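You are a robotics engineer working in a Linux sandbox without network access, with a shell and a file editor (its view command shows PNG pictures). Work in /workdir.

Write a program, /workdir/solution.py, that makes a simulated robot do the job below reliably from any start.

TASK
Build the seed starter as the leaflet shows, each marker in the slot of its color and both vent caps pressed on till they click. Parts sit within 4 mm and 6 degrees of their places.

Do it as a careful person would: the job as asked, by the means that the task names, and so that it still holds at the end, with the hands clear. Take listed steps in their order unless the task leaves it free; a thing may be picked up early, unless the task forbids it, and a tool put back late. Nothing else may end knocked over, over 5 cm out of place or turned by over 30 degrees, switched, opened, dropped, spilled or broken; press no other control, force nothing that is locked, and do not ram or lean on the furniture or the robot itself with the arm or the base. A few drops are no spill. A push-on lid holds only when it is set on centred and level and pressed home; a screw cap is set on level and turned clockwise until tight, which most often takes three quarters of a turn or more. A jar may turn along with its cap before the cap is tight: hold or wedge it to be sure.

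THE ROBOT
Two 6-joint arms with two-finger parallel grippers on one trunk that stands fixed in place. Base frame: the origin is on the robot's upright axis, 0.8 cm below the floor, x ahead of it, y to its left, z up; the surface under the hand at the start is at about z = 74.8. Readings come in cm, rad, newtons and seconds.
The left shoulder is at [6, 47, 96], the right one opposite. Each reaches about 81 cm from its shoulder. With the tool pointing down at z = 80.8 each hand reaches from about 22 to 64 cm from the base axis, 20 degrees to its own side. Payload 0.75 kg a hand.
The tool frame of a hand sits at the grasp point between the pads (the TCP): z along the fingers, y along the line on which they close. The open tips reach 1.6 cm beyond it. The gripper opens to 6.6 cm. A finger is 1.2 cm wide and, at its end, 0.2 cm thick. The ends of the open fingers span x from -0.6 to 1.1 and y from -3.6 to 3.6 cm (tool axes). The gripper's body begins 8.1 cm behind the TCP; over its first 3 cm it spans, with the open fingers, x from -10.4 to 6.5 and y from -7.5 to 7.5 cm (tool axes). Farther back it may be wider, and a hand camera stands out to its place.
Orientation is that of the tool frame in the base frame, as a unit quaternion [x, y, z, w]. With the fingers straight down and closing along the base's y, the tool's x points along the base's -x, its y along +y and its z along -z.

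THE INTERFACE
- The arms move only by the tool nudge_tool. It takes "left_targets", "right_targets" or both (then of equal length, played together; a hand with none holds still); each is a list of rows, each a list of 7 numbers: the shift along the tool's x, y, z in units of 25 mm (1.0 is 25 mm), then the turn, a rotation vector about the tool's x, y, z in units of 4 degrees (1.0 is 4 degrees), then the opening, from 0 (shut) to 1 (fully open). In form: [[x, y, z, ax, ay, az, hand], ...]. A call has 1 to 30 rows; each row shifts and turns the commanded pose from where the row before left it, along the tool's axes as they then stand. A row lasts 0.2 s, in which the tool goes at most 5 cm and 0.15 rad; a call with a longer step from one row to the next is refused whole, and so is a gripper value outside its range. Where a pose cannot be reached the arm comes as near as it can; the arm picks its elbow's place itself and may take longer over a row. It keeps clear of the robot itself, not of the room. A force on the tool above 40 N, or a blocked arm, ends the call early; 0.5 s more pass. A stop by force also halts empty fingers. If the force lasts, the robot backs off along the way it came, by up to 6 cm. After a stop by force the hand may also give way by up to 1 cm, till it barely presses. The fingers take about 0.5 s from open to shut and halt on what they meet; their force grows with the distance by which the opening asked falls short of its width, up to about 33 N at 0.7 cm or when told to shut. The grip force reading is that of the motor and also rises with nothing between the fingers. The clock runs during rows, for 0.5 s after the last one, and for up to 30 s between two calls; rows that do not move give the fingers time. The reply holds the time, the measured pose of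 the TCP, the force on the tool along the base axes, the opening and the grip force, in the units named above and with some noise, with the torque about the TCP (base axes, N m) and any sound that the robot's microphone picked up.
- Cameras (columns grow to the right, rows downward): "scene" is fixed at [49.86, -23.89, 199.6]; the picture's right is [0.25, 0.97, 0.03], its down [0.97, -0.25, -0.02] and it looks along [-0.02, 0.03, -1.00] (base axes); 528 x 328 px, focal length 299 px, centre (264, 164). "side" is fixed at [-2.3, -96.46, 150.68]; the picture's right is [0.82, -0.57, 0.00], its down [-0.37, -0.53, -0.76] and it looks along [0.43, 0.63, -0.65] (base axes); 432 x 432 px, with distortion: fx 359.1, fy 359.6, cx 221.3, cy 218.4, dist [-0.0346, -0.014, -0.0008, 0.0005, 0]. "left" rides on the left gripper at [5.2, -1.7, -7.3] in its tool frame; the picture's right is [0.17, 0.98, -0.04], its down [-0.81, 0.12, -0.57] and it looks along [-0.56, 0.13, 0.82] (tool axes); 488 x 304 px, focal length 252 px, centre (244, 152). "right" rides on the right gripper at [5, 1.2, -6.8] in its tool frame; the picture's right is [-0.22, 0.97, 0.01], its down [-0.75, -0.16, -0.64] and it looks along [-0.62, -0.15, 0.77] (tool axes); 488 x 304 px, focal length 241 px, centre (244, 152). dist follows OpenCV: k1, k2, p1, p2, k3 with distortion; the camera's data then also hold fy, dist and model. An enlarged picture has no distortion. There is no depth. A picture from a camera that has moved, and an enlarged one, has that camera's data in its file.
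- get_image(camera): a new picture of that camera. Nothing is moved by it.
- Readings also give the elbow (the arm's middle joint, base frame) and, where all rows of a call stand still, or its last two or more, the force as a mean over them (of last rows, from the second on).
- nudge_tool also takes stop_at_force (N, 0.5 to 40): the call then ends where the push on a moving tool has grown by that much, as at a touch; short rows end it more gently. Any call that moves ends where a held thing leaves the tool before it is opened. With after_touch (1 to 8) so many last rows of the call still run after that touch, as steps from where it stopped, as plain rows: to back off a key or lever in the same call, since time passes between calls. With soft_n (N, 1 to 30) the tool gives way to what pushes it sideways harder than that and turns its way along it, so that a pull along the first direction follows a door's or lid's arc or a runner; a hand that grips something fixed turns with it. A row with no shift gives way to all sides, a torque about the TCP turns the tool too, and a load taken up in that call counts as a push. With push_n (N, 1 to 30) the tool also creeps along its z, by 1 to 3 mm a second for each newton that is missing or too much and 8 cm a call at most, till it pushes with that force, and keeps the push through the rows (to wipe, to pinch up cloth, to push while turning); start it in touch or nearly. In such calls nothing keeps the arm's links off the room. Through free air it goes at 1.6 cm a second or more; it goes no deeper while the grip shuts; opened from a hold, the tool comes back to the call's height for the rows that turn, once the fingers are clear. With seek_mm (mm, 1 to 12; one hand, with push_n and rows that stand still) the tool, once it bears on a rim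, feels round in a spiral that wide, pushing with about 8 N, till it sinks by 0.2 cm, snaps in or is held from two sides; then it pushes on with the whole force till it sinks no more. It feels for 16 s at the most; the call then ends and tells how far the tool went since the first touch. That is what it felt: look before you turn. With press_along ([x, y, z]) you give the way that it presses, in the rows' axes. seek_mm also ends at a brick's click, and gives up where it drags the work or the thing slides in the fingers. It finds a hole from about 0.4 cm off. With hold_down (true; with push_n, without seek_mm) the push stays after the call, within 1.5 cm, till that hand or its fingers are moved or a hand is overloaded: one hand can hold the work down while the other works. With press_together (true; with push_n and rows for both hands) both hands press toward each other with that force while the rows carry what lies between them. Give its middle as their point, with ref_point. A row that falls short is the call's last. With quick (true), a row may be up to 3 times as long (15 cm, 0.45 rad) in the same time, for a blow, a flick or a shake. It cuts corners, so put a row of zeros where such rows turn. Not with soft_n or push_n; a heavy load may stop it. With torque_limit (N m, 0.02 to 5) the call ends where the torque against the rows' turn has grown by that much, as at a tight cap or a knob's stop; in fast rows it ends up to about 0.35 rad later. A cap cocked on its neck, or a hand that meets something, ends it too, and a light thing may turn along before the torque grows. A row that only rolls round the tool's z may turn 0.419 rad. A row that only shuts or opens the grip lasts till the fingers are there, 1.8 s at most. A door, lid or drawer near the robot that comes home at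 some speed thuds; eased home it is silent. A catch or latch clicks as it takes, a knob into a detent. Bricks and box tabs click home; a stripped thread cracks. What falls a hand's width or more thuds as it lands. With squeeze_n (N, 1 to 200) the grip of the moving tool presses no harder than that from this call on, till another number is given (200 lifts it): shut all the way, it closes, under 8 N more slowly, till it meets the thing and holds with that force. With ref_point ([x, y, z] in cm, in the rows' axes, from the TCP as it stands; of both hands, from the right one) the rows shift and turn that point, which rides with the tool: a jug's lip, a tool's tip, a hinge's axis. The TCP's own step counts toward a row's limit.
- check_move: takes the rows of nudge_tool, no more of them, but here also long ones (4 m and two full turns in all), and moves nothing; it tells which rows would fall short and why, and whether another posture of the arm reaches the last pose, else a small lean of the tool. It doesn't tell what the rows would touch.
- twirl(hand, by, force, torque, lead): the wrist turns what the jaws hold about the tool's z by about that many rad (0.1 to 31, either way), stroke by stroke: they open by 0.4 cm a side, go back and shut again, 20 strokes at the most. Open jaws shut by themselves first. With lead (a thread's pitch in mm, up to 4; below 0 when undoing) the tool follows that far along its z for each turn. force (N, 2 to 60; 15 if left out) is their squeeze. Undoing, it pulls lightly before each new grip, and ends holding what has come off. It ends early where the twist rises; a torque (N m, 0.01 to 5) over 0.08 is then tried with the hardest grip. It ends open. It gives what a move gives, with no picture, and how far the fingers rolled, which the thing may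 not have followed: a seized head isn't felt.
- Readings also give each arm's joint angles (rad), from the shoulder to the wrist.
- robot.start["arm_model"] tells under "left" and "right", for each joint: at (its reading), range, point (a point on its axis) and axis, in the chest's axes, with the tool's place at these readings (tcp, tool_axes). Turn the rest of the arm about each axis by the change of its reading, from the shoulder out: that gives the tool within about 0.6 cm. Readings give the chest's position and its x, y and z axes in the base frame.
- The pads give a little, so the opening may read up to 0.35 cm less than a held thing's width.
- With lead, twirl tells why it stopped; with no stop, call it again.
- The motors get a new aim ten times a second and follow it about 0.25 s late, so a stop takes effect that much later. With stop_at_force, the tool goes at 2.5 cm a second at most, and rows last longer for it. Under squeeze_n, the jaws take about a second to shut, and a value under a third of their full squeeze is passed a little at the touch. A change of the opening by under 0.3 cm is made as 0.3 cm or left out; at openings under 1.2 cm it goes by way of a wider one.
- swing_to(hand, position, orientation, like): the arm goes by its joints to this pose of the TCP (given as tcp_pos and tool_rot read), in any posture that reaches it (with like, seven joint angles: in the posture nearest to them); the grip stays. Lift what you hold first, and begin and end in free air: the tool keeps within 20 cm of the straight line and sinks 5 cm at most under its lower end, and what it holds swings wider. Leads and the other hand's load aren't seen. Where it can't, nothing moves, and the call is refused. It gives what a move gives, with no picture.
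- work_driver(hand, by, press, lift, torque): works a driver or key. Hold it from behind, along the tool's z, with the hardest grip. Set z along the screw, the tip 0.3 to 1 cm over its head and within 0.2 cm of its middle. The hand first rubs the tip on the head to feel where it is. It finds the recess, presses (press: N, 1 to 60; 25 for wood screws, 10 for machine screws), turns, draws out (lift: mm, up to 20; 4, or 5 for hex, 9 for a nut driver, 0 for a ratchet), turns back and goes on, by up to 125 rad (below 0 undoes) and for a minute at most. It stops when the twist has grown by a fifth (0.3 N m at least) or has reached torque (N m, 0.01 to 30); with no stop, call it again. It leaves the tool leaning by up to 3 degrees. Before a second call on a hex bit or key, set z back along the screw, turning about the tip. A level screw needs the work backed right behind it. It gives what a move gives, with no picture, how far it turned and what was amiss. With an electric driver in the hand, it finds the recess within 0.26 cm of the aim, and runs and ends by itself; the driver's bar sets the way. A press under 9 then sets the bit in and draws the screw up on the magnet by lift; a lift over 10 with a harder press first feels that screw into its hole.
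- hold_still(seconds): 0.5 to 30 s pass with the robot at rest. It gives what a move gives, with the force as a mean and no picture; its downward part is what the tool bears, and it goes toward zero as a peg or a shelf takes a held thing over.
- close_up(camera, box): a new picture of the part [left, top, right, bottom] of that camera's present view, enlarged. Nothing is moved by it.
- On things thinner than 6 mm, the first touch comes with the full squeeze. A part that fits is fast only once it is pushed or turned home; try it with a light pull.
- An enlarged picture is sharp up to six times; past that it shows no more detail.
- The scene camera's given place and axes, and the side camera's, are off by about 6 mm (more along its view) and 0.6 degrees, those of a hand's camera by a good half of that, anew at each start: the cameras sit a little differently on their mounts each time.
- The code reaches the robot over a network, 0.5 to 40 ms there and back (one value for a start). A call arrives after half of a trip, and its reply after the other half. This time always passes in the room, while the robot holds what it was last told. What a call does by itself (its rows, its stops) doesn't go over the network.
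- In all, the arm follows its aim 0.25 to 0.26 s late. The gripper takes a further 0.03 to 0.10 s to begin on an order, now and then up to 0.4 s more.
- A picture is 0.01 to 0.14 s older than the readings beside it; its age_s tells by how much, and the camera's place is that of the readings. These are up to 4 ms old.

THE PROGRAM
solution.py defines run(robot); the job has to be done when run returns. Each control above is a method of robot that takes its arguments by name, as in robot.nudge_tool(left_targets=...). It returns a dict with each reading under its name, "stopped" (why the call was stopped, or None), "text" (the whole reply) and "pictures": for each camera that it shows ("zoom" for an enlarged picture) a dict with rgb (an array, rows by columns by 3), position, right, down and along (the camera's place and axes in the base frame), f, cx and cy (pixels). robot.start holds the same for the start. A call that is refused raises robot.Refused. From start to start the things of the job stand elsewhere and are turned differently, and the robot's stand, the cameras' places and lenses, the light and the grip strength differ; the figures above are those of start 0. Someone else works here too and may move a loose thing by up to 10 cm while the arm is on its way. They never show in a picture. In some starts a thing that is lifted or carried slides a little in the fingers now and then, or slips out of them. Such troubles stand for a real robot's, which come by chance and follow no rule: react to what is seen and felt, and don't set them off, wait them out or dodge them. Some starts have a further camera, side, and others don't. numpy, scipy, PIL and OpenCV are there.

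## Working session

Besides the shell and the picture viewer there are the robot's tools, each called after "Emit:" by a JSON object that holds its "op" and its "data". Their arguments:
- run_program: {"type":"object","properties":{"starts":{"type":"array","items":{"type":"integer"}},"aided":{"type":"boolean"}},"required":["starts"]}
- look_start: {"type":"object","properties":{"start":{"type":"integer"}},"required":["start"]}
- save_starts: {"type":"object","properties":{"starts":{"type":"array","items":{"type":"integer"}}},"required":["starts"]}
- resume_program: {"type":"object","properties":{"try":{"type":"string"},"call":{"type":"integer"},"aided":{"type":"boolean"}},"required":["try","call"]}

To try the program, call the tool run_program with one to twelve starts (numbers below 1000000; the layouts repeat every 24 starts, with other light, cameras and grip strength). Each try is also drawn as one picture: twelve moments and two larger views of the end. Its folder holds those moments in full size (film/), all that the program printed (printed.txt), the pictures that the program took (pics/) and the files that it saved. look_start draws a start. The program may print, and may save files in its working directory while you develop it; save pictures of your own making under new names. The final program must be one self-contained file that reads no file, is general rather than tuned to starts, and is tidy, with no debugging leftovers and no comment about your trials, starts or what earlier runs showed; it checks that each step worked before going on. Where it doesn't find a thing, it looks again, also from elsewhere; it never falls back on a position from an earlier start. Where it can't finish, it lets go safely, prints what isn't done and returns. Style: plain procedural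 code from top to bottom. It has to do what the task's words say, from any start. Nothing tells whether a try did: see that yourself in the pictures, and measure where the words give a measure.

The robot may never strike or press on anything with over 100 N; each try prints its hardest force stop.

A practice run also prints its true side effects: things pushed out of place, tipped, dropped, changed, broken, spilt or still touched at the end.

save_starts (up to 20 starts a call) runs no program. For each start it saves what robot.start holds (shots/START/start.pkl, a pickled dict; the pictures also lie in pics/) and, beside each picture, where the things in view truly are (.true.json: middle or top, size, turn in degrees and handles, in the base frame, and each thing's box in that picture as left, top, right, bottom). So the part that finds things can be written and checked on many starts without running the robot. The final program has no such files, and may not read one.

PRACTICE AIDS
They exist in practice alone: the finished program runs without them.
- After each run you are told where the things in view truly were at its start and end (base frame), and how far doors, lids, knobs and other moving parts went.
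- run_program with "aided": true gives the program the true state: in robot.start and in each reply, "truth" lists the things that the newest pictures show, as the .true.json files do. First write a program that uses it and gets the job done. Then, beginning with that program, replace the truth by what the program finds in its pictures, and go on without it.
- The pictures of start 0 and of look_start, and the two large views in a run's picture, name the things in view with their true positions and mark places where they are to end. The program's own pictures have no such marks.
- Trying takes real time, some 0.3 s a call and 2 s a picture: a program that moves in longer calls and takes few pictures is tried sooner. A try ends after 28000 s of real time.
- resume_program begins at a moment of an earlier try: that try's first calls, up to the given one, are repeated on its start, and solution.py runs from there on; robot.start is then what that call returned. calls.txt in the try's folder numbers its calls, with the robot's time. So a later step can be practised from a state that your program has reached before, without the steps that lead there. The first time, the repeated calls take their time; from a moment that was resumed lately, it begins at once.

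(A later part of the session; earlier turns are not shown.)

Emit:
{"op": "run_program", "data": {"starts": [51,60,61,63,65,68]}}

```text
start 51: the program ran to its end; ended at 1179 s after 791 calls; force stops 0; side effects: none; picture: runs/035_start51/film.png
truly, at the start (base frame, cm): water reservoir middle [44.9, -0.3, 75.5], turned -88.0 degrees; deck leg middle [64.9, 1.1, 76.6], turned 59.0 degrees; deck leg middle [36.6, -28.3, 76.6], turned -8.0 degrees; deck leg middle [38.9, -18.1, 76.6], turned 126.0 degrees; deck leg middle [56.4, -34.1, 76.6], turned -105.0 degrees; pot deck middle [47.9, 32.6, 75.3], turned -84.0 degrees; sown pot middle [29.7, 5.2, 77.1], turned 78.0 degrees; tomato marker middle [49.1, -33.6, 77.6], turned -99.0 degrees; sown pot middle [32.7, 19.1, 77.1], turned -87.0 degrees; squash marker middle [51.0, -21.1, 77.6], turned -99.0 degrees; sown pot middle [25.8, 38.5, 77.1], turned 17.0 degrees; basil marker middle [47.6, -41.9, 77.6], turned -99.0 degrees; sown pot middle [60.2, 15.5, 77.1], turned 73.0 degrees; carrot marker middle [50.4, -25.2, 77.6], turned -99.0 degrees; sown pot middle [26.5, 27.7, 77.1], turned -105.0 degrees; radish marker middle [48.2, -37.8, 77.6], turned -99.0 degrees
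truly, at the end (base frame, cm): water reservoir middle [42.0, -1.7, 75.5], turned -109.0 degrees; deck leg middle [49.0, 7.4, 77.0], turned 45.0 degrees; deck leg middle [41.9, -13.2, 77.0], turned 27.0 degrees; deck leg middle [35.0, -10.8, 77.0], turned 134.0 degrees; deck leg middle [42.1, 9.7, 77.0], turned -101.0 degrees; pot deck middle [41.9, -1.6, 79.7], turned -109.0 degrees; sown pot middle [43.1, -9.3, 77.5], turned 62.0 degrees; tomato marker middle [50.9, 2.6, 81.7], turned -111.0 degrees; sown pot middle [47.7, 3.6, 77.5], turned -79.0 degrees; squash marker middle [48.6, -3.9, 81.7], turned -109.0 degrees; sown pot middle [40.7, 6.0, 77.5], turned 26.0 degrees; basil marker middle [46.3, -10.4, 81.7], turned -109.0 degrees; sown pot middle [45.3, -2.8, 77.5], turned 71.0 degrees; carrot marker middle [37.5, 7.2, 81.7], turned -109.0 degrees; sown pot middle [36.3, -6.9, 77.5], turned -172.0 degrees; radish marker middle [35.3, 0.7, 81.7], turned -109.0 degrees
Not built in: 2 x cap

start 60: the program ran to its end; ended at 906 s after 665 calls; force stops 0; side effects: none; picture: runs/035_start60/film.png
truly, at the start (base frame, cm): water reservoir middle [43.6, 2.5, 75.3], turned 78.0 degrees; deck leg middle [57.3, 0.3, 76.4], turned 120.0 degrees; deck leg middle [26.4, -6.7, 76.4], turned 32.0 degrees; deck leg middle [35.2, -15.2, 76.4], turned 79.0 degrees; pot deck middle [69.5, 40.8, 75.2], turned -92.0 degrees; sown pot middle [49.2, 31.6, 76.9], turned -20.0 degrees; tomato marker middle [27.0, -25.6, 77.4], turned -101.0 degrees; sown pot middle [51.0, 43.1, 76.9], turned 33.0 degrees; squash marker middle [29.3, -13.6, 77.4], turned -101.0 degrees; sown pot middle [52.3, 18.8, 76.9], turned 134.0 degrees; basil marker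 middle [25.2, -33.6, 77.4], turned -101.0 degrees; sown pot middle [36.4, 27.0, 76.9], turned -125.0 degrees; carrot marker middle [28.6, -17.6, 77.4], turned -101.0 degrees; sown pot middle [45.6, 21.4, 76.9], turned 49.0 degrees; radish marker middle [26.0, -29.6, 77.4], turned -101.0 degrees; sown pot middle [37.7, 43.8, 76.9], turned 18.0 degrees
truly, at the end (base frame, cm): water reservoir middle [40.8, 1.3, 75.3], turned 44.0 degrees; deck leg middle [50.7, 6.1, 76.8], turned 124.0 degrees; deck leg middle [35.8, -8.5, 76.8], turned -19.0 degrees; deck leg middle [45.8, 11.1, 76.8], turned -2.0 degrees; deck leg middle [30.8, -3.6, 76.8], turned 89.0 degrees; pot deck middle [40.9, 1.3, 79.4], turned -136.0 degrees; sown pot middle [38.5, 3.8, 77.3], turned -20.0 degrees; tomato marker middle [50.6, 0.7, 81.3], turned -136.0 degrees; sown pot middle [48.2, 3.4, 77.3], turned 35.0 degrees; squash marker middle [40.1, -16.2, 74.0], turned -96.0 degrees; sown pot middle [38.5, -5.9, 77.3], turned 89.0 degrees; basil marker middle [41.0, -8.3, 81.4], turned -136.0 degrees; sown pot middle [33.6, -0.8, 77.3], turned 102.0 degrees; carrot marker middle [40.9, 10.8, 81.3], turned -136.0 degrees; sown pot middle [43.3, -1.1, 77.3], turned 65.0 degrees; radish marker middle [36.2, 6.2, 81.3], turned -136.0 degrees
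Not built in: 1 x marker, 1 x dome, 2 x cap

start 61: the program ran to its end; ended at 1390 s after 813 calls; force stops 0; side effects: none; picture: runs/035_start61/film.png
truly, at the start (base frame, cm): water reservoir middle [41.1, -14.8, 74.7], turned -106.0 degrees; deck leg middle [23.4, -32.4, 75.7], turned 53.0 degrees; deck leg middle [23.7, -35.8, 75.7], turned -65.0 degrees; deck leg middle [54.9, -16.7, 75.7], turned -100.0 degrees; deck leg middle [56.6, -19.5, 75.7], turned -71.0 degrees; pot deck middle [64.0, 17.4, 74.5], turned 108.0 degrees; sown pot middle [43.3, 10.4, 76.2], turned -73.0 degrees; tomato marker middle [28.1, -40.6, 76.6], turned -97.0 degrees; sown pot middle [40.2, 30.2, 76.2], turned 10.0 degrees; squash marker middle [29.6, -28.8, 76.6], turned -97.0 degrees; sown pot middle [35.8, 17.2, 76.2], turned 19.0 degrees; basil marker middle [26.9, -48.4, 76.6], turned -97.0 degrees; sown pot middle [61.6, -12.8, 76.2], turned -80.0 degrees; carrot marker middle [29.1, -32.8, 76.6], turned -97.0 degrees; sown pot middle [32.3, 5.9, 76.2], turned -119.0 degrees; radish marker middle [27.3, -44.5, 76.6], turned -97.0 degrees
truly, at the end (base frame, cm): water reservoir middle [35.6, -12.0, 74.7], turned -95.0 degrees; deck leg middle [33.1, -1.6, 76.1], turned 21.0 degrees; deck leg middle [31.4, -21.8, 76.1], turned -102.0 degrees; deck leg middle [38.2, -22.4, 76.1], turned -65.0 degrees; deck leg middle [39.9, -2.2, 76.1], turned -32.0 degrees; pot deck middle [35.6, -11.9, 78.6], turned 85.0 degrees; sown pot middle [39.0, -12.2, 76.5], turned 22.0 degrees; tomato marker middle [28.2, -17.6, 80.5], turned -95.0 degrees; sown pot middle [32.4, -11.6, 76.5], turned 58.0 degrees; squash marker middle [28.7, -11.3,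 80.5], turned -95.0 degrees; sown pot middle [39.7, -5.8, 76.5], turned 4.0 degrees; basil marker middle [29.2, -4.9, 80.5], turned 85.0 degrees; sown pot middle [38.5, -18.5, 76.5], turned -86.0 degrees; carrot marker middle [42.0, -18.8, 80.5], turned -95.0 degrees; sown pot middle [31.8, -17.9, 76.5], turned -140.0 degrees; radish marker middle [42.6, -12.5, 80.5], turned -95.0 degrees
The seed starter is built.

start 63: the program ran to its end; ended at 1092 s after 727 calls; force stops 0; side effects: none; picture: runs/035_start63/film.png
truly, at the start (base frame, cm): water reservoir middle [49.4, -3.5, 76.2], turned -86.0 degrees; deck leg middle [41.2, -50.4, 77.2], turned 116.0 degrees; deck leg middle [33.9, -1.3, 77.2], turned -165.0 degrees; deck leg middle [36.9, -45.9, 77.2], turned 166.0 degrees; deck leg middle [50.6, -49.2, 77.2], turned 153.0 degrees; pot deck middle [57.0, 35.2, 76.0], turned 83.0 degrees; sown pot middle [32.8, 10.4, 77.6], turned -106.0 degrees; tomato marker middle [38.1, -26.1, 78.1], turned 98.0 degrees; sown pot middle [28.0, 29.8, 77.6], turned -162.0 degrees; squash marker middle [38.9, -29.9, 78.1], turned -82.0 degrees; sown pot middle [43.6, 31.4, 77.6], turned 22.0 degrees; basil marker middle [39.7, -37.7, 78.1], turned -82.0 degrees; sown pot middle [52.6, 17.6, 77.6], turned 76.0 degrees; carrot marker middle [37.4, -18.3, 78.1], turned -82.0 degrees; sown pot middle [42.6, 23.3, 77.6], turned -103.0 degrees; radish marker middle [39.2, -33.9, 78.1], turned -82.0 degrees
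truly, at the end (base frame, cm): water reservoir middle [42.3, -2.1, 76.2], turned -109.0 degrees; deck leg middle [42.2, -12.8, 77.5], turned -171.0 degrees; deck leg middle [48.8, 6.3, 77.5], turned 149.0 degrees; deck leg middle [42.4, 8.5, 77.5], turned 165.0 degrees; deck leg middle [35.8, -10.5, 77.5], turned -153.0 degrees; pot deck middle [42.4, -2.0, 80.1], turned 71.0 degrees; sown pot middle [43.3, -9.1, 78.0], turned -154.0 degrees; tomato marker middle [33.7, -5.7, 81.9], turned 71.0 degrees; sown pot middle [39.2, -0.9, 78.0], turned 179.0 degrees; squash marker middle [35.8, 0.2, 81.9], turned -109.0 degrees; sown pot middle [37.1, -6.9, 78.0], turned 3.0 degrees; basil marker middle [38.3, 6.1, 81.9], turned -109.0 degrees; sown pot middle [45.5, -3.2, 78.0], turned 62.0 degrees; carrot marker middle [46.5, -10.3, 81.9], turned -109.0 degrees; sown pot middle [47.7, 2.8, 78.0], turned -120.0 degrees; radish marker middle [48.9, -4.4, 81.9], turned -109.0 degrees
The seed starter is built.

start 65: the program ran to its end; ended at 673 s after 325 calls; force stops 0; side effects: none; picture: runs/035_start65/film.png
truly, at the start (base frame, cm): water reservoir middle [49.5, 6.0, 74.7], turned 173.0 degrees; deck leg middle [45.4, -44.6, 75.7], turned -122.0 degrees; deck leg middle [64.2, -13.3, 75.7], turned 22.0 degrees; deck leg middle [32.2, -10.5, 75.7], turned 134.0 degrees; deck leg middle [50.6, -31.8, 75.7], turned 42.0 degrees; pot deck middle [53.6, 39.9, 74.5], turned -160.0 degrees; sown pot middle [28.3, 16.6, 76.2], turned 52.0 degrees; tomato marker middle [40.2, -34.4, 76.7], turned -91.0 degrees; sown pot middle [31.0, -2.1, 76.2], turned 13.0 degrees; squash marker middle [40.5, -22.3, 76.7], turned -91.0 degrees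; sown pot middle [35.9, 34.6, 76.2], turned -46.0 degrees; basil marker middle [39.7, -42.4, 76.7], turned -91.0 degrees; sown pot middle [32.3, 4.5, 76.2], turned -176.0 degrees; carrot marker middle [40.4, -26.3, 76.7], turned -91.0 degrees; sown pot middle [25.7, 39.8, 76.2], turned 176.0 degrees; radish marker middle [39.8, -38.4, 76.7], turned -91.0 degrees
truly, at the end (base frame, cm): water reservoir middle [39.2, 3.1, 74.7], turned -108.0 degrees; deck leg middle [39.1, 14.0, 76.1], turned 51.0 degrees; deck leg middle [39.2, -7.7, 76.1], turned 76.0 degrees; deck leg middle [45.7, 11.9, 76.1], turned 147.0 degrees; deck leg middle [32.7, -5.6, 76.1], turned 81.0 degrees; pot deck middle [53.6, 39.9, 74.5], turned -160.0 degrees; sown pot middle [28.3, 16.6, 76.2], turned 52.0 degrees; tomato marker middle [40.2, -34.4, 76.7], turned -91.0 degrees; sown pot middle [52.1, -9.1, 76.2], turned -1.0 degrees; squash marker middle [40.5, -22.3, 76.7], turned -91.0 degrees; sown pot middle [35.9, 34.6, 76.2], turned -46.0 degrees; basil marker middle [39.7, -42.4, 76.7], turned -91.0 degrees; sown pot middle [49.8, -16.7, 76.2], turned 101.0 degrees; carrot marker middle [40.4, -26.3, 76.7], turned -91.0 degrees; sown pot middle [25.7, 39.8, 76.2], turned 176.0 degrees; radish marker middle [39.8, -38.4, 76.7], turned -91.0 degrees
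Not built in: 1 x leg, 1 x deck, 6 x pot, 6 x marker, 1 x dome, 2 x cap

start 68: the program ran to its end; ended at 1206 s after 753 calls; force stops 0; side effects: none; picture: runs/035_start68/film.png
truly, at the start (base frame, cm): water reservoir middle [51.8, -2.1, 76.5], turned -160.0 degrees; deck leg middle [32.4, -5.5, 77.6], turned 33.0 degrees; deck leg middle [52.7, -15.1, 77.6], turned 7.0 degrees; deck leg middle [31.0, -31.1, 77.6], turned -20.0 degrees; deck leg middle [30.8, -27.1, 77.6], turned -68.0 degrees; pot deck middle [52.4, 25.8, 76.3], turned -92.0 degrees; sown pot middle [31.1, 19.1, 78.1], turned -46.0 degrees; tomato marker middle [40.8, -30.2, 78.6], turned -73.0 degrees; sown pot middle [36.4, 29.9, 78.1], turned -38.0 degrees; squash marker middle [37.2, -18.2, 78.6], turned -73.0 degrees; sown pot middle [28.0, 37.9, 78.1], turned 43.0 degrees; basil marker middle [41.8, -34.3, 78.6], turned -73.0 degrees; sown pot middle [38.1, 19.8, 78.1], turned -57.0 degrees; carrot marker middle [38.4, -22.2, 78.6], turned -73.0 degrees; sown pot middle [36.0, 38.2, 78.1], turned -88.0 degrees; radish marker middle [43.0, -38.3, 78.6], turned -73.0 degrees
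truly, at the end (base frame, cm): water reservoir middle [41.6, -1.1, 76.5], turned -170.0 degrees; deck leg middle [51.5, 4.4, 78.0], turned 50.0 degrees; deck leg middle [52.8, -2.7, 78.0], turned 17.0 degrees; deck leg middle [31.6, -6.6, 78.0], turned -89.0 degrees; deck leg middle [30.3, 0.5, 78.0], turned -70.0 degrees; pot deck middle [41.7, -1.0, 80.6], turned 10.0 degrees; sown pot middle [41.0, 2.6, 78.5], turned 74.0 degrees; tomato marker middle [33.6, 5.1, 82.6], turned -170.0 degrees; sown pot middle [49.1, -3.4, 78.5], turned -16.0 degrees; squash marker middle [40.3, 6.3, 82.6], turned -170.0 degrees; sown pot middle [34.5, 1.2, 78.5], turned -34.0 degrees; basil marker middle [47.1, 7.1, 82.6], turned 10.0 degrees; sown pot middle [42.5, -4.6, 78.5], turned -70.0 degrees; carrot marker middle [36.2, -9.1, 82.6], turned -170.0 degrees; sown pot middle [47.7, 3.8, 78.5], turned -92.0 degrees; radish marker middle [42.9, -7.8, 82.6], turned 10.0 degrees
The seed starter is built.
```

```bash
cd /workdir && ./s 035; W=140 ./t 035_60 'PICK yellow' 40; echo; tail -32 runs/035_start65/trace.txt | cut -c1-130; echo; tail -22 runs/035_start51/trace.txt | cut -c1-130
```

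```text
51: | | | legL>s capR> capL> resR> | legR.f legR.ff legR.f legL.fff | decL.f | potL. potL. potL. potL[PICK!@361] | potR. potL. potL. | redR. oraR... yelR. limR. pinRs. bluR. | domR.f | capL.[place!@697] |21 capR.f[place!@735] |20 |20 |20 |20 |20 |20 1360s Not built in: 2 x cap
60: | | | resR> | legR.f legR. legR.f legL. | decL. | potL. potL.f potL. potL. potL. potL. | oraR. redR. pinR.. limR. bluR. yelR[PICK!@553] | yelR[PICK!@568] | yelR[PICK!@587] | yelR[PICK!@603] | yelR[PICK!@618] | yelR[PICK!@633] | yelR[PICK!@648] | yelR[PICK!@663] 960s Not built in: 1 x marker, 1 x dome, 2 x cap
61: | | | capR> resR> | legR. legR.ff legR.f legR.fff | decL.f | potR. potR. potR. potL.[place!@345] | potR. potL. potL. | pinRss. limR. redR. oraR. bluR.. yelR. | domR.f.f.f.f.f.f.f.f.f | capL..pp(snap)p capR..pp(snap)p 1940s The seed starter is built.
63: | | | legL> capL> resR> | legR.f legR.f legR.f legL. | decL. | potR. potL. potL. potL. potL. potL. | bluR. limR. pinR.. yelR. redR. oraR. | domR.f | capR..p(snap)p capL..p(snap)p 1205s The seed starter is built.
65: | | | potL>[SLIP@85][set_down!@85][set_down!@86] | potR> potR> resL> | legR.f legR.f legR.ff[place!@231] | legL[PICK!@243] | legR>[PICK!@255] | legL. legR[PICK!@293] | legL[PICK!@305] | | 760s Not built in: 1 x leg, 1 x deck, 6 x pot, 6 x marker, 1 x dome, 2 x cap
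68: | | | legL> capR> resL> | legL.ff legR.f legR.ff legR.f | decL. | potL. potL.f potL. potL. potL. potL. | limRs.. yelR. redRs. bluR. pinR. oraR. | domR> | domR.f.f | capR..pp(snap)p capR.f.p(snap)p 1509s The seed starter is built.
551 PICK yellow right [29 -13] lean .25 w .29 to 1
553 PICK FAILED width 2.09
566 SURVEY 22 rack(41,-6) yellow(39,-16)
566 PICK yellow right [39 -16] lean .13 w .29 to 1
568 PICK FAILED width 2.09
581 SURVEY 22 yellow(39,-16)
581 PICK yellow right [39 -16] lean .13 w .29 to 1
587 PICK FAILED width 2.09
601 SURVEY 22 yellow(39,-16)
601 PICK yellow right [39 -16] lean .13 w .29 to 1
603 PICK FAILED width 2.09
616 SURVEY 22 yellow(39,-16)
616 PICK yellow right [39 -16] lean .13 w .29 to 1
618 PICK FAILED width 2.09
631 SURVEY 22 yellow(39,-16)
631 PICK yellow right [39 -16] lean .13 w .29 to 1
633 PICK FAILED width 2.09
646 SURVEY 22 yellow(39,-16)
646 PICK yellow right [39 -16] lean .13 w .29 to 1
648 PICK FAILED width 2.09
661 SURVEY 22 yellow(39,-16)
661 PICK yellow right [39 -16] lean .13 w .29 to 1
663 PICK FAILED width 2.09
665 END real 960 cpu 107

243     fit#93 spot 0.00 0 [-0. 0. 0.] [-0. -0. 0.]
243  PICK FAILED width 3.14
253 SURVEY 22 leg(33,-6) leg z0.3 t0.00
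253 PICK leg right [33. -6.] lean 0.25 w 1.34 to None
255     fit#94 spot 0.23 6 [-1.46 0.47 0.43] [-1.3 -2. -0.1]
255  PICK FAILED width 3.09
265 SURVEY 22 leg(31,-55)
265 PICK leg left [33. -11.] lean 0.38 w 1.34 to 2
267     fit#95 spot 0.82 27 [0.04 0.04 -0.05] [-0.1 0.1 -0.]
269     fit#96 spot 0.98 40 [0.02 -0.04 -0.11] [-0.1 0. -0.]
271  picked width 1.20
273     fit#97 load 0.85 33 [0.01 -0.07 0.03] [-0.2 -0.5 0.]
276     fit#99 load 0.98 98 [-0.01 0.03 -0.08] [-0.2 -0.2 0.]
276     fit#101 spot_host 0.69 102 [0.02 0.07 0.03] [0.2 -0.1 0.2]
276     fit#102 seat_from_hand 0.81 64 [-0.01 -0.06 -0.01] [0. 0. -0.]
284    pecks 5 bite [-0.05 0.02 -0.48] [-6. 4. 2.]
285    down [0.12 -0.1 -0.06] [-5. 3. 6.]
289     fit#103 confirm 0.96 27 [-0.04 0.19 0.12] [0.8 0.4 0.]
289     fit#104 confirm 0.96 27 [-0.04 0.19 0.12] [0.8 0.4 0.]
289     fit#105 spot_host 0.87 147 [-0.01 -0.14 0.02] [0.3 -0. -0.3]
289    confirm 0.96 [-0.1 0.16 0.09] 0.01
289  place ok
289 PICK leg right [31. -55.] lean 0.25 w 1.34 to 1
293     fit#106 spot 0.21 6 [0.27 1.44 -0.] [-0. 0. 0.]
293  PICK FAILED width 3.09
303 SURVEY 22 leg(22,37)
303 PICK leg left [22. 37.] lean 0.25 w 1.34 to 1
305     fit#107 spot 0.34 11 [-0.61 1.03 -0.] [0. 0. 0.]
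305  PICK FAILED width 3.09
315 SURVEY 22 leg(91,-65)
324 SURVEY 22
325 END real 760 cpu 252

719     fit#509 spot_host 0.66 109 [0.2 0.16 0.27] [1.7 -0.1 -0.]
719     fit#510 seat_from_hand 0.80 92 [-0.01 -0.02 0.05] [0. 0. -0.]
726    pecks 4 bite [0.08 0.3 -0.09] [-6. -7. 5.]
727   TEXT the right : [-0.29, 0.2, -0.04]
727    felt [-0.08 0.64 0.17 0.03 -0.02 -0.02] [-0. -4. 10.]
731     fit#511 confirm 0.07 2 [0.11 0.03 0.06] [-0. 0.1 -0.]
731     fit#512 confirm 0.13 4 [-0.28 0.49 0.17] [-0.5 -0.3 -0.]
731     fit#513 spot_host 0.20 31 [-0.25 -0.66 -0.05] [-0.1 -0.1 -0.4]
733     fit#514 confirm 0.08 2 [-0.03 0.25 0.07] [-0.4 0. 0.]
733     fit#515 confirm 0.52 12 [-0.57 0.67 -0.25] [-1. -0.5 -0.1]
733     fit#516 spot_host 0.26 40 [-0.19 1.03 -0.04] [0.1 -0.1 -0.6]
735     fit#517 confirm 0.14 5 [0.04 0.04 0.04] [-0.1 0. 0.]
735     fit#518 confirm 0.03 1 [0.14 0.32 0.2] [-0.3 0.2 0.]
735     fit#519 spot_host 0.15 25 [-0.29 0.19 0.36] [-0.3 -0.3 -0.6]
735  place FAILED
745 SURVEY 20 reservoir(41,-1) leg(41,-13) leg(34,-10) deck(41,-1) pot(36,-7) pot(45,-3) pot(42,-9) pot(38,-0) yellow(48,-4) lime(
754 SURVEY 20
763 SURVEY 20
772 SURVEY 20
781 SURVEY 20
790 SURVEY 20
791 END real 1360 cpu 131
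```

```bash
cd /workdir && W=130 ./t 035_51 'PICK dome' 60
```

```text
635 PICK dome right [72 -20] lean .62 w 1.51 to 0
637 fit#476 spot .75 62 [-.03 -.11 -.17] [0 0 .2]
639 fit#477 spot .78 62 [-.05 .01 -.01] [0 .2 0]
641 picked width 1.54
643 fit#478 load .81 42 [-.03 0 -.01] [0 .2 -.1]
645 fit#480 load .61 37 [-.03 0 .01] [0 .1 -.2]
646 fit#482 recheck .87 46 [.17 -.42 0] [0 0 -1.2]
651 pecks 2 bite [.34 .03 -.07] [-4 -5 4]
652 TEXT the right : [-.1, -.02, -.16]
652 felt [.89 -.06 .21 -.01 -.06 .01] [1 -2 9]
653 fit#483 load .66 43 [-.54 .29 .1] [2.1 3.6 .4]
653 seated [.3 .23 .28 .03 0 .02]
657 fit#485 confirm .75 107 [-.37 .06 -.02] [1.3 .2 .2]
657 fit#486 confirm .60 71 [-.36 .05 0] [1.2 0 .2]
657 fit#487 confirm .65 87 [-.38 .06 -.01] [1.3 .1 .3]
657 fit#488 confirm .69 84 [-.37 .06 -.01] [1.3 .1 .3]
657 confirm .75 [0 .25 .24] .05
657 place ok
667 SURVEY 22
667 PICK cap left [33 40] lean .13 w 3.13 to 1
669 fit#489 spot .65 35 [.3 -.07 .19] [0 .1 0]
671 fit#490 spot .73 30 [-.07 .05 .06] [0 0 0]
673 picked width 2.99
675 fit#491 load .91 32 [-.04 .01 -.02] [.2 -1.9 0]
678 fit#493 load .27 22 [0 0 0] [0 0 0]
678 fit#495 spot_host .93 69 [.01 .24 .07] [.6 -.1 -1.6]
678 fit#496 hand .71 94 [.02 -.02 .03] [0 0 0]
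690 pecks 9 bite [-.08 .1 -.37] [-7 8 0]
691 down [-.18 .11 .28] [2 -7 11]
695 fit#497 confirm .37 13 [-.02 .07 -.11] [-.1 0 0]
695 fit#498 confirm .37 13 [-.02 .07 -.11] [-.1 0 0]
695 fit#499 spot_host 1.00 30 [.06 -.11 .07] [0 .1 .6]
697 fit#500 confirm .23 8 [.02 .06 -.05] [-.1 -.2 0]
697 fit#501 confirm .20 7 [.02 .06 -.06] [-.1 -.1 0]
697 fit#502 spot_host .94 17 [.02 -.19 0] [0 0 1.2]
697 place FAILED
707 SURVEY 21
707 PICK cap right [43 -22] lean .25 w 3.13 to 0
709 fit#503 spot .61 33 [-.06 -.02 .14] [0 0 0]
711 fit#504 spot .95 42 [.02 -.06 0] [0 0 0]
714 picked width 3.01
716 fit#505 load .94 34 [-.02 .03 -.03] [-1.1 .5 0]
719 fit#507 load .59 50 [0 .04 -.04] [1.7 -.4 0]
719 fit#509 spot_host .66 109 [.2 .16 .27] [1.7 -.1 0]
719 fit#510 hand .80 92 [-.01 -.02 .05] [0 0 0]
726 pecks 4 bite [.08 .3 -.09] [-6 -7 5]
727 TEXT the right : [-.29, .2, -.04]
727 felt [-.08 .64 .17 .03 -.02 -.02] [0 -4 10]
731 fit#511 confirm .07 2 [.11 .03 .06] [0 .1 0]
731 fit#512 confirm .13 4 [-.28 .49 .17] [-.5 -.3 0]
731 fit#513 spot_host .20 31 [-.25 -.66 -.05] [-.1 -.1 -.4]
733 fit#514 confirm .08 2 [-.03 .25 .07] [-.4 0 0]
733 fit#515 confirm .52 12 [-.57 .67 -.25] [-1 -.5 -.1]
733 fit#516 spot_host .26 40 [-.19 1.03 -.04] [.1 -.1 -.6]
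735 fit#517 confirm .14 5 [.04 .04 .04] [-.1 0 0]
735 fit#518 confirm .03 1 [.14 .32 .2] [-.3 .2 0]
735 fit#519 spot_host .15 25 [-.29 .19 .36] [-.3 -.3 -.6]
735 place FAILED
745 SURVEY 20 reservoir(41,-1) leg(41,-13) leg(34,-10) deck(41,-1) pot(36,-7) pot(45,-3) pot(42,-9) pot(38,-0) yellow(48,-4) lime(
754 SURVEY 20
```

View /workdir/runs/035_start51/film.png

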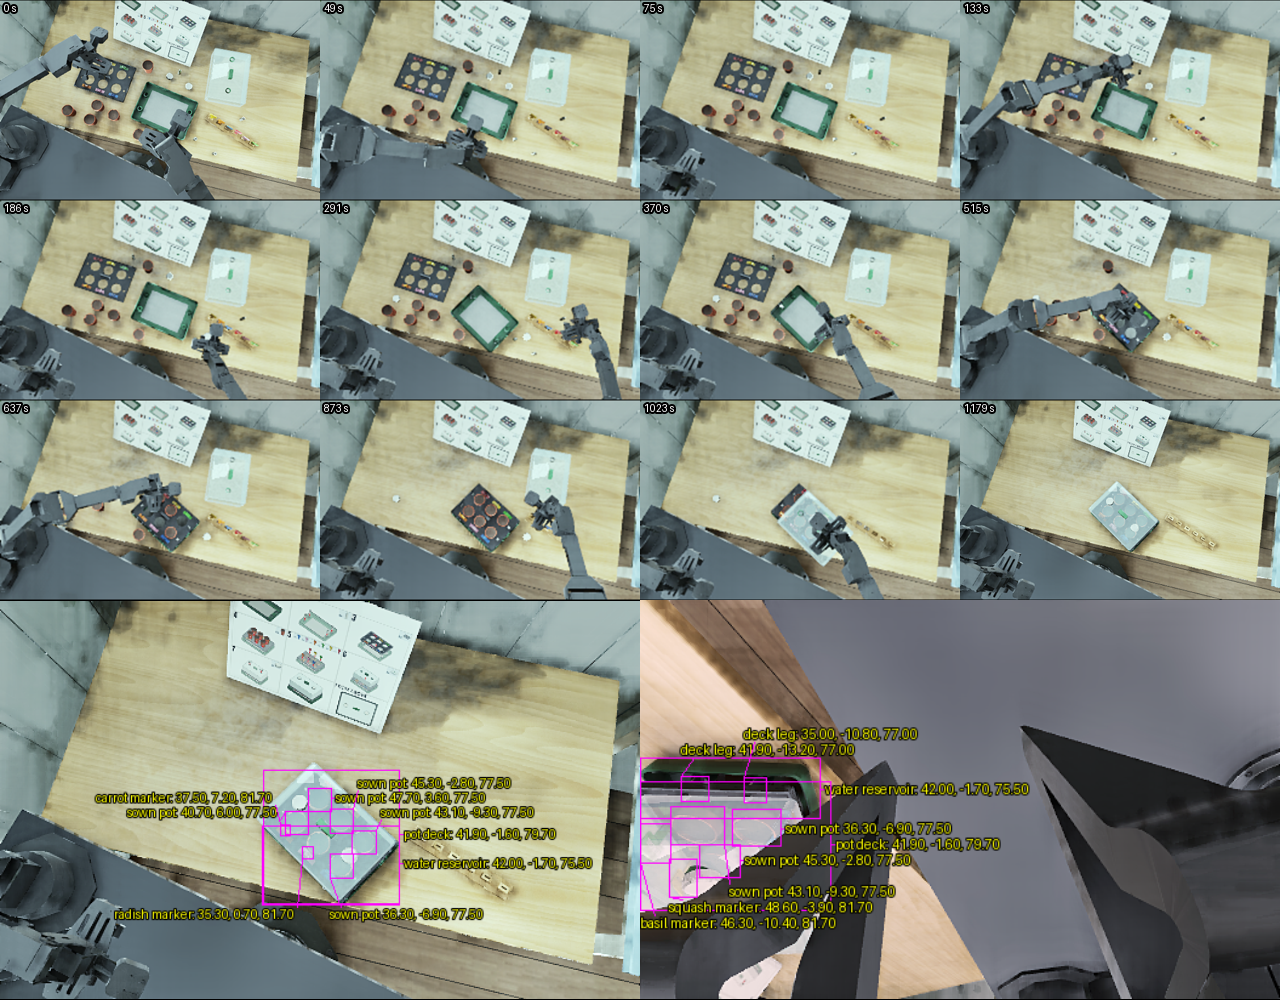

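```bash
cd /workdir && python3 dev/show.py 035_51 482 485 493z 497 500 511 515 519 p791
```

```text
(no output)
```

View /workdir/pics/a.png

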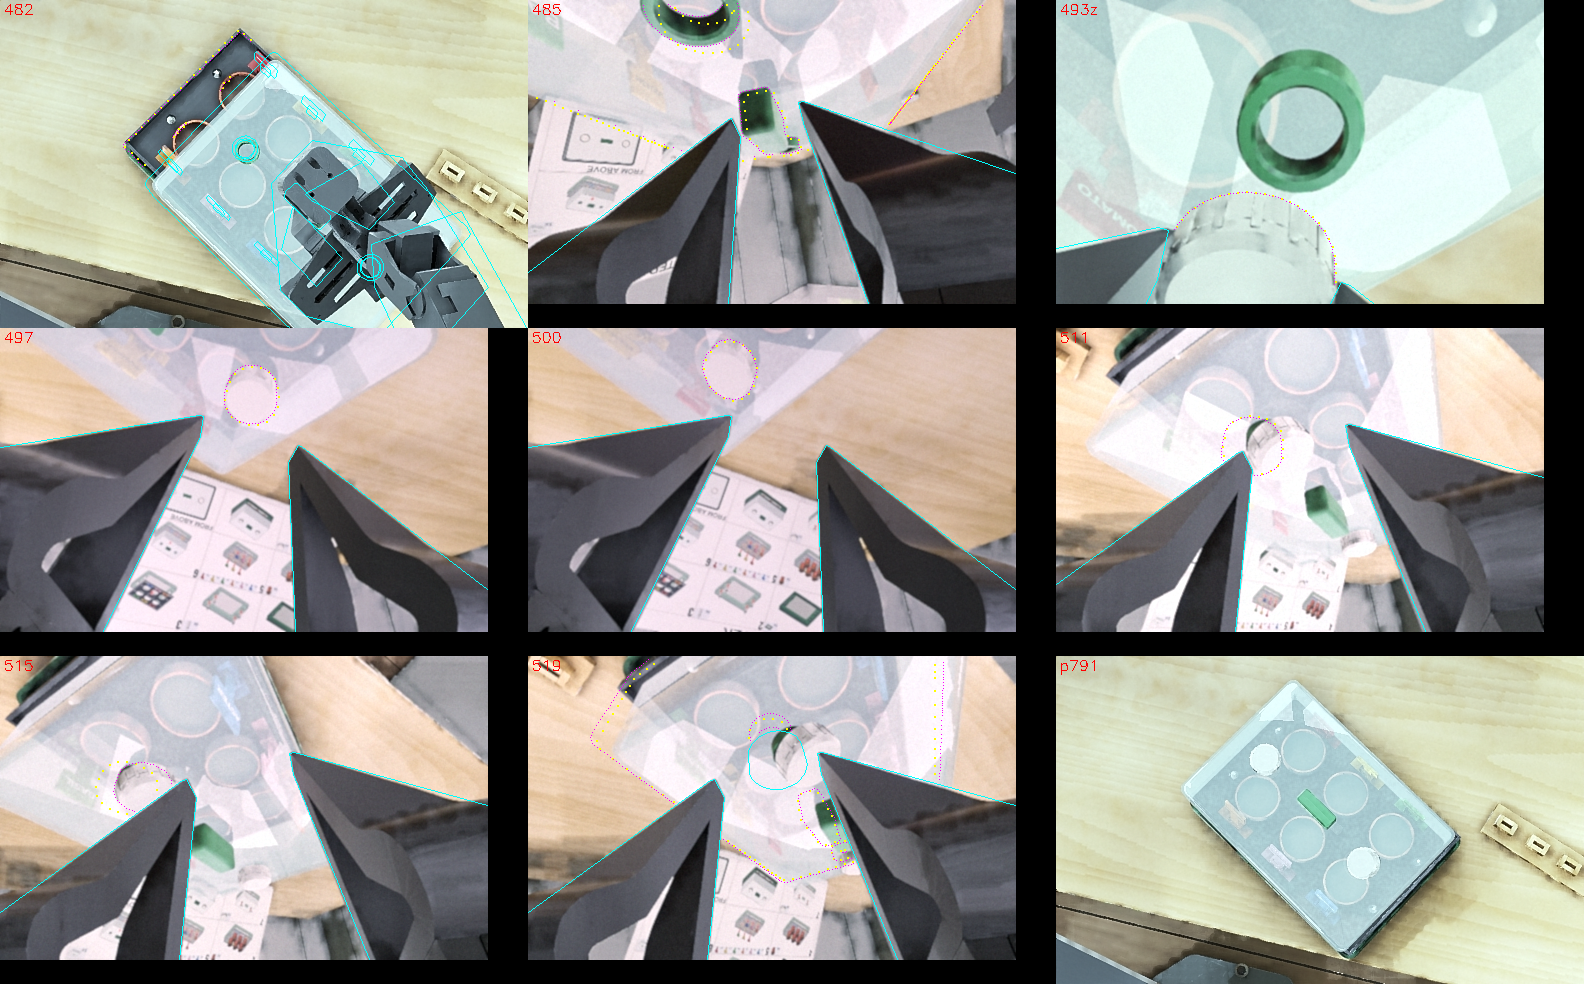

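```bash
cd /workdir && for r in runs/03[1245]*; do awk -v r=${r#runs/} '/PICK dome.*to 0/{on=1; print r, $4,$5,$6,$8,$10} on&&/(bite|  down|felt|seated|   confirm)/{ $1="";print} /place (ok|FAILED)/{on=0}' $r/trace.txt; done | sed 's/0\././g; s/-\. /0 /g; s/ \. / 0 /g; s/_start/_/' | awk '/^03/{printf "\n"} {printf "%s;", $0}' | cut -c1-520
```

```text
031_11 right [64. -33.] .25 1.43; pecks 6 bite [.1 -.05 -.48] [-5. -9. -1.]; down [.23 -.04 -.07] [4. 4. 6.]; felt [.53 -.02 -.1 0 -.02 .01] [0 -1. 9.]; seated [.31 .01 -.09 0 . .01]; confirm .90 [-.01 .02 -.09] .00;
031_16 right [54. -34.] .13 1.46; pecks 6 bite [.07 .04 -.23] [-8. -8. 1.]; felt [.47 -.24 -.04 -.02 -.03 -.01] [-1. -3. 9.]; seated [.28 -.12 -.02 -.01 0 -.]; confirm .88 [.28 -.16 -.04] .01;
031_3 right [72. -2.] .62 1.51; pecks 3 bite [.21 -.03 -.17] [-5. -6. 2.]; felt [.79 -.17 .38 -.01 -.05 -.02] [-1. -2. 9.]; pecks 2 bite [.31 .06 -.17] [-6. -7. 4.]; felt [1.13 -.02 -.01 -.03 -.07 -.04] [. -3. 9.]; seated [.45 .11 0 -.01 .01 -.03]; confirm .86 [.28 -.13 -.01] .01;
031_6 right [51. -3.] .25 1.57; pecks 8 bite [-.1 -.01 -.35] [-4. -6. -1.]; down [-.3 .03 .03] [5. 5. 8.]; felt [-.42 .04 -.02 .01 .03 .] [0 -1. 8.]; seated [-.26 -.02 -.07 0 .01 .01]; confirm .89 [.02 -.11 -.06] .01;
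032_11 right [64. -33.] .25 1.43; pecks 3 bite [.06 -.05 -.56] [-6. -9. -.]; down [.33 -.01 -.04] [4. 4. 8.]; felt [.7 -.07 -.03 0 -.02 -.02] [-1. -1. 9.]; seated [.43 -.08 -.03 0 . -.01]; confirm .85 [-.04 -.1 -.09] .00;
032_18 right [55. -47.] .13 1.40; pecks 4 bite [.02 .03 -.46] [-6. -7. -.]; down [.21 -.05 .01] [3. 2. 8.]; felt [.39 -.11 -.08 0 -.01 .] [-2. -2. 9.]; seated [.36 -.09 -.04 0 0 .]; confirm .95 [.19 -.06 .] .01;
032_3 right [72. -2.] .62 1.51; pecks 4 bite [.34 0 -.17] [-5. -6. 2.]; felt [1.01 -.12 .36 -.01 -.05 -.01] [-2. -2. 9.]; pecks 5 bite [.41 -.02 -.19] [-6. -8. 2.]; felt [1.04 -.14 .33 0 -.04 .] [-2. -2. 9.]; pecks 3 bite [.23 .02 -.16] [-6. -7. 4.]; felt [.99 .04 -.08 -.03 -.07 -.03] [0 -2. 9.]; seated [.44 .18 -.01 -.01 0 -.02]; confirm .92 [.04 .22 -.03] .01;
034_52 right [71. -28.] .62 1.50; pecks 2 bite [.04 -.02 -.47] [-7. -9. .]; down [.24 -.15 -.08] [3. 4. 3.]; felt [.48 -.2 -.16 -.01 -.05 .01] [0 -1. 8.]; seated [.1 -.16 -.12 0 0 .01]; confirm .82 [-.13 .07 -.11] .00;
034_53 right [71. -23.] .62 4.03; pecks 5 bite [.16 .03 -.31] [-4. -6. 1.]; down [.2 .14 .13] [9. 4. 9.]; felt [.18 .05 .12 .02 -.02 -.05] [1. -1. 9.]; seated [-.01 -.14 .12 0 . -.04]; confirm .94 [-.19 -.3 .13] .00;
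034_55 right [72. -3.] .50 4.34; pecks 3 bite [-.09 .11 -.41] [-3. -9. -.]; down [-.16 .28 .08] [0 -2. 4.]; felt [-.36 .42 .08 .02 .01 -.04] [-2. -3. 9.]; seated [-.27 .31 .05 0 0 -.03]; confirm .90 [-.05 .06 .06] .00;
034_57 right [65. -31.] .25 1.53; pecks 3 bite [.15 -.05 -.24] [-5. -6. -.]; felt [.55 -.14 -.11 -.02 -.03 .01] [0 -3. 9.]; seated [.37 -.1 -.13 -.01 -.01 .01]; confirm .88 [.34 -.11 -.13] .01;
034_62 right [49. -6.] .13 1.54; pecks 3 bite [-.16 .07 -.51] [-5. -7. -2.]; down [-.14 .02 -.18] [3. 4. 8.]; felt [-.3 .02 -.23 0 .01 .02] [-1. -1. 9.]; seated [-.29 .05 -.16 0 . .01]; confirm .94 [-.2 .05 -.1] .01;
034_67 right [54. -55.] .13 1.50; pecks 7 bite [.37 -.08 -.12] [-6. -5. 3.]; felt [.69 .04 .36 0 -.04 -.] [-2. 0 9.]; pecks 6 bite [.13 .17 -.21] [-4. -4. 4.]; felt [1.08 .29 -.05 .01 -.05 .01] [-2. -1. 9.]; seated [.68 .25 -.03 0 0 .]; confirm .90 [.63 .16 -.1] .01;
035_51 right [72. -2.] .62 1.51; pecks 2 bite [.34 .03 -.07] [-4. -5. 4.]; felt [.89 -.06 .21 -.01 -.06 .01] [1. -2. 9.]; seated [.3 .23 .28 .03 0 .02]; confirm .75 [. .25 .24] .05;
035_61 right [47. -44.] .13 1.41; pecks 2 bite [.24 -.17 .21] [-6. -7. 9.]; felt [.5 -.27 .73 -.01 -.02 -.] [-1. -2. 9.]; pecks 4 bite [-.17 .12 .21] [-6. -8. 8.]; felt [-.5 .28 .74 .01 .02 -.01] [0 -1. 9.]; pecks 3 bite [-.17 .16 .22] [-6. -8. 8.]; felt [-.44 .33 .74 .01 .01 .] [-1. -2. 9.]; pecks 2 bite [-.21 .13 .21] [-5. -8. 11.]; felt [-.53 .33 .75 .01 0 .01] [-1. -3. 9.]; pecks 4 bite [-.25 .17 .23] [-6. -9. 8.]; felt [-.38 .26 .75 .01 .01 .] [-2. -2. 9.]; pecks 2 bite [-.33 .2 .21] [-5. -9. 9.]; felt [-.52 .
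035_63 right [56. -29.] .13 1.41; pecks 7 bite [-.11 .05 -.51] [-6. -9. -1.]; down [-.19 .07 -.03] [7. 6. 9.]; felt [-.41 .12 -.02 0 .01 -.] [0 -1. 9.]; seated [-.31 .09 -.01 0 0 .]; confirm .95 [-.03 -.04 .01] .00;
035_68 right [65. -36.] .25 1.50; pecks 8 bite [.27 .33 -.13] [-5. -8. 1.]; felt [.43 .43 .35 .02 -.03 -.01] [-1. -1. 9.]; pecks 3 bite [.17 .18 -.39] [-5. -8. -.]; down [.29 .17 -.] [6. 8. 8.]; felt [.57 .38 0 .01 -.02 .] [-1. -1. 9.]; seated [.26 .33 .03 0 .01 .]; confirm .86 [-.07 .07 -.01] .01;awk: fatal: cannot open file `runs/031_start14/trace.txt' for reading: No such file or directory
awk: fatal: cannot open file `runs/031_start2/trace.txt' for reading: No such file or directory
awk: fatal: cannot open file `runs/031_start4/trace.txt' for reading: No such file or directory
awk: fatal: cannot open file `runs/031_start5/trace.txt' for reading: No such file or directory
awk: fatal: cannot open file `runs/031_start7/trace.txt' for reading: No such file or directory
awk: fatal: cannot open file `runs/031_start9/trace.txt' for reading: No such file or directory
```

```bash
cd /workdir && W=110 ./t 035_61 'PICK dome' 60 'TEXT' | grep -v pecks | tail -42; grep -B3 'PICK dome' runs/035_start61/trace.txt | cut -c1-120; tail -1 runs/035_start61/trace.txt
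```

```text
632 fit#490 load .93 164 [-.11 .08 .06] [.5 .6 -.1]
633 fit#492 recheck .63 91 [.04 -.01 0] [0 0 0]
641 felt [-.5 .28 .74 .01 .02 -.01] [0 -1 9]
645 fit#493 load .92 140 [.12 -.16 .04] [-1.2 -.8 -.2]
646 fit#495 recheck .61 96 [.06 -.03 0] [0 0 0]
653 felt [-.44 .33 .74 .01 .01 0] [-1 -2 9]
657 fit#496 load .92 130 [.09 -.12 .04] [-.9 -.6 0]
658 fit#498 recheck .62 95 [.1 -.04 0] [0 0 0]
664 felt [-.53 .33 .75 .01 0 .01] [-1 -3 9]
668 fit#499 load .91 172 [.05 -.12 .05] [-.9 -.3 .1]
669 fit#501 recheck .57 91 [.14 -.06 0] [0 0 -.2]
677 felt [-.38 .26 .75 .01 .01 0] [-2 -2 9]
681 fit#502 load .91 160 [.01 .01 .03] [0 0 -.1]
682 fit#504 recheck .57 89 [.18 -.09 0] [0 0 0]
688 felt [-.52 .3 .74 .01 .01 0] [-2 -3 9]
692 fit#505 load .92 156 [-.01 .01 .04] [.1 .2 .2]
693 fit#507 recheck .56 93 [.23 -.12 0] [0 0 -.2]
701 felt [-.09 -.11 .41 .01 .01 -.01] [-1 -2 9]
706 fit#508 load .89 135 [.07 .15 .01] [1.2 -.4 0]
707 fit#510 recheck .53 88 [.18 -.09 0] [0 0 .3]
713 felt [.52 -.38 .76 -.02 -.02 -.01] [-1 -1 9]
717 fit#511 load .88 126 [-.06 .08 .01] [.6 .5 0]
718 fit#513 recheck .52 88 [.26 -.11 0] [0 0 .2]
725 felt [.89 -.11 .2 -.02 -.04 -.03] [-1 -4 9]
726 fit#514 load .88 149 [-.31 .16 -.02] [1.3 2.4 .2]
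726 seated [.34 .09 .13 .01 .01 -.02]
730 fit#516 confirm .75 134 [-.02 .27 -.21] [.2 -.1 .9]
730 fit#517 confirm .87 141 [-.18 .24 -.17] [-.1 -.6 .8]
730 fit#518 confirm .91 148 [-.2 .26 -.14] [0 -.5 .6]
730 fit#519 confirm .93 156 [-.19 .26 -.16] [0 -.6 .7]
730 confirm .93 [.16 .35 .02] .01
730 place ok
740 SURVEY 22
740 PICK cap left [40 3] lean .25 w 2.92 to 1
742 fit#520 spot .68 38 [.04 -.07 -.08] [0 0 0]
744 fit#521 spot .93 43 [-.03 .04 -.01] [0 0 0]
746 picked width 2.81
748 fit#522 load 1.00 38 [-.02 -.06 .03] [-.3 .1 0]
751 fit#524 load .81 73 [-.01 .02 .01] [.7 0 0]
751 fit#526 spot_host .93 171 [-.14 -.01 -.2] [-.3 0 .3]
751 fit#527 hand .84 117 [-.02 .01 .04] [0 0 0]
760 down [.14 -.17 .15] [-4 5 4]
598  place ok
608 SURVEY 22
610     fit#482 spot_host 0.84 306 [0.27 0. -0.18] [0.1 0.1 0.1]
610 PICK dome right [47. -44.] lean 0.13 w 1.41 to 0
813 END real 1940 cpu 109
```

```bash
cd /workdir && python3 dev/show.py 035_61 482 490 492 513 519 p813
```

```text
(no output)
```

View /workdir/pics/a.png

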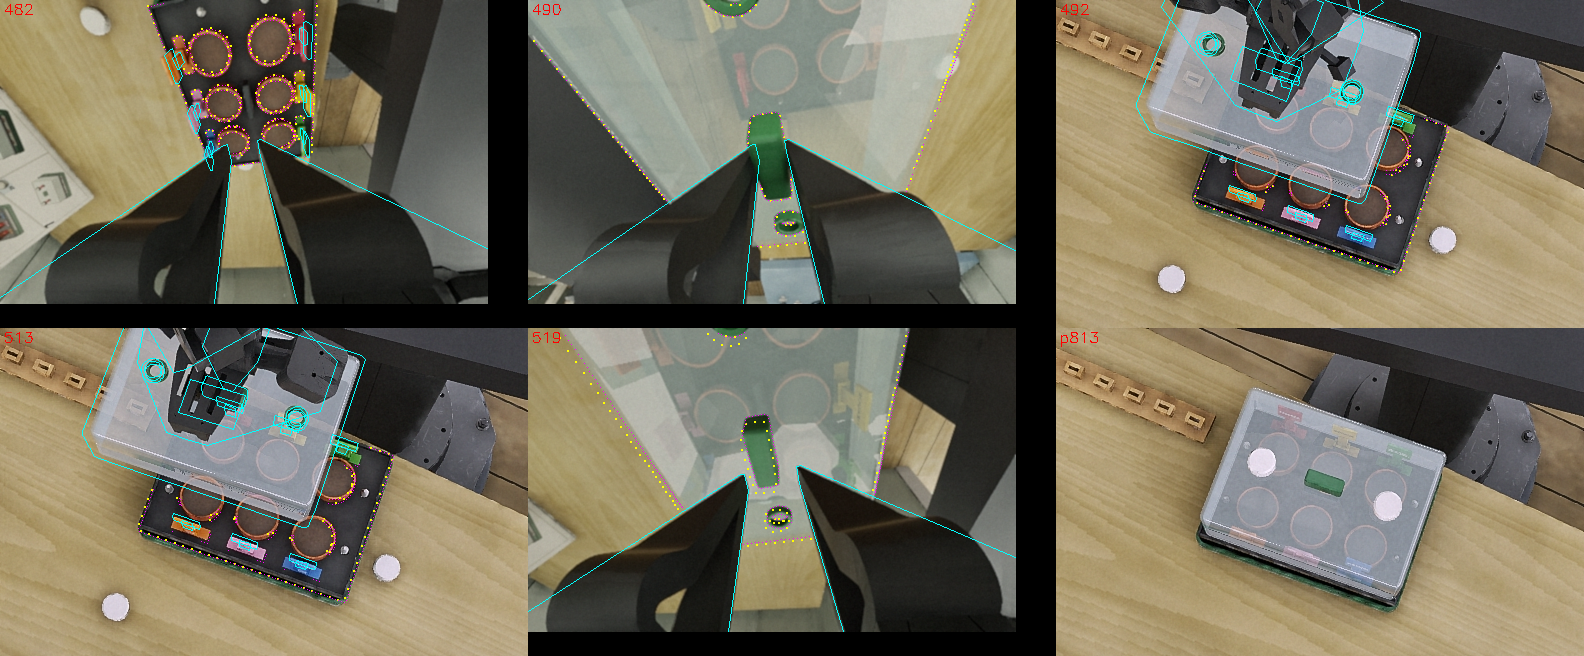

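```bash
cd /workdir && awk '$1>=203 && $1<=243' runs/035_start65/trace.txt | cut -c1-120; grep -n "SLIP\|TEXT" runs/035_start65/trace.txt | head -5 | cut -c1-150; awk '$1>=76 && $1<=100' runs/035_start65/trace.txt | cut -c1-120
```

```text
204     fit#73 confirm 0.70 19 [-0.07 -0.05 -0.16] [0.5 -0.1 0.]
204     fit#74 confirm 0.70 19 [-0.07 -0.05 -0.16] [0.5 -0.1 0.]
204     fit#75 spot_host 0.80 160 [0.24 -0. 0.22] [-0.1 0.1 0.4]
204    confirm 0.70 [0.1 0.11 -0.19] 0.04
204  place ok
204 PICK leg right [51. -32.] lean 0.25 w 1.34 to 1
206     fit#76 spot 0.96 26 [-0.03 -0.01 0.02] [0. 0.1 0.]
208     fit#77 spot 1.00 34 [0.01 0.02 -0.03] [0. 0. -0.]
210  picked width 1.20
212     fit#78 load 1.00 30 [0.12 0.03 0.04] [0. -0.8 -0.]
215     fit#80 load 0.64 47 [0.03 -0.01 -0.03] [-0.2 -0.4 -0.]
215     fit#82 spot_host 0.78 169 [0.42 -0.02 0.23] [-0.3 0.1 0.2]
215     fit#83 seat_from_hand 0.66 65 [0.06 -0.01 -0.03] [0. 0. 0.]
221    pecks 3 bite [0.05 0.02 -0.07] [-5. -8. 11.]
222   TEXT the right : [-0.1, -0.07, -0.72] | stop 3 (right hand): it sank; the commanded pose is now the measured one
222    felt [0.01 0.07 0.65 0.01 -0.03 0.] [-2. -3. 9.]
223   TEXT the right : [0.06, 0.0, -0.55] | stop 3 (right hand): it sank; the commanded pose is now the measured one
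223    felt [0.2 0.04 0.11 0.01 -0.03 0.01] [-3. -4. 10.]
227     fit#84 confirm 0.65 15 [-0.33 -0.07 -0.07] [0.7 0.6 -0.1]
227     fit#85 confirm 0.45 10 [-0.25 -0.1 -0.18] [-0. -1.2 0.]
227     fit#86 spot_host 0.69 122 [0.76 -0.12 0.11] [-0.4 0.8 -0.6]
227    confirm 0.65 [-0.77 -0.44 -0.01] 0.03
229     fit#87 confirm 0.86 18 [-0.25 -0.15 -0.06] [-0.8 0.1 0.]
229     fit#88 confirm 0.57 12 [-0.48 -0.1 -0.2] [-0.9 -0.1 0.]
229     fit#89 spot_host 0.71 125 [0.59 -0.16 0.08] [-0.5 0.6 -0.6]
229    confirm 0.86 [-0.56 -0.38 0.08] 0.03
231     fit#90 confirm 0.71 15 [-0.23 -0.07 -0.18] [1. -1. -0.]
231     fit#91 confirm 0.57 12 [-0.51 -0.27 -0.22] [-0.3 -0.7 -0.]
231     fit#92 spot_host 0.67 127 [0.85 -0.1 0.16] [-0. 0.7 -0.6]
231    confirm 0.71 [-0.73 -0.51 -0.17] 0.05
231  place FAILED
241 SURVEY 22 leg(39,65)
241 PICK leg left [39. 65.] lean 0.13 w 1.34 to 2
243     fit#93 spot 0.00 0 [-0. 0. 0.] [-0. -0. 0.]
243  PICK FAILED width 3.14
46:85   TEXT stop 5 (left hand): the held thing left the tool; the commanded pose is now the measured one
82:175   TEXT the right : [-0.16, -0.14, -1.47] | stop 3 (right hand): it sank; the commanded pose is now the measured one
98:200   TEXT the right : [0.14, 0.25, -1.33] | stop 3 (right hand): it sank; the commanded pose is now the measured one
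114:222   TEXT the right : [-0.1, -0.07, -0.72] | stop 3 (right hand): it sank; the commanded pose is now the measured one
116:223   TEXT the right : [0.06, 0.0, -0.55] | stop 3 (right hand): it sank; the commanded pose is now the measured one
78     fit#37 spot 0.80 109 [-0.01 0.02 0.] [0.1 0. 0.]
82  picked width 4.63
84     fit#38 load 0.77 100 [-0.01 -0.01 -0.01] [0.2 0.2 0.1]
85   TEXT stop 5 (left hand): the held thing left the tool; the commanded pose is now the measured one
85  set_down FAILED
86  set_down FAILED
99 SURVEY 22 pot(32,4 lying)
99 PICK pot right [31. -2.] lean 0.25 w 4.70 to None
```

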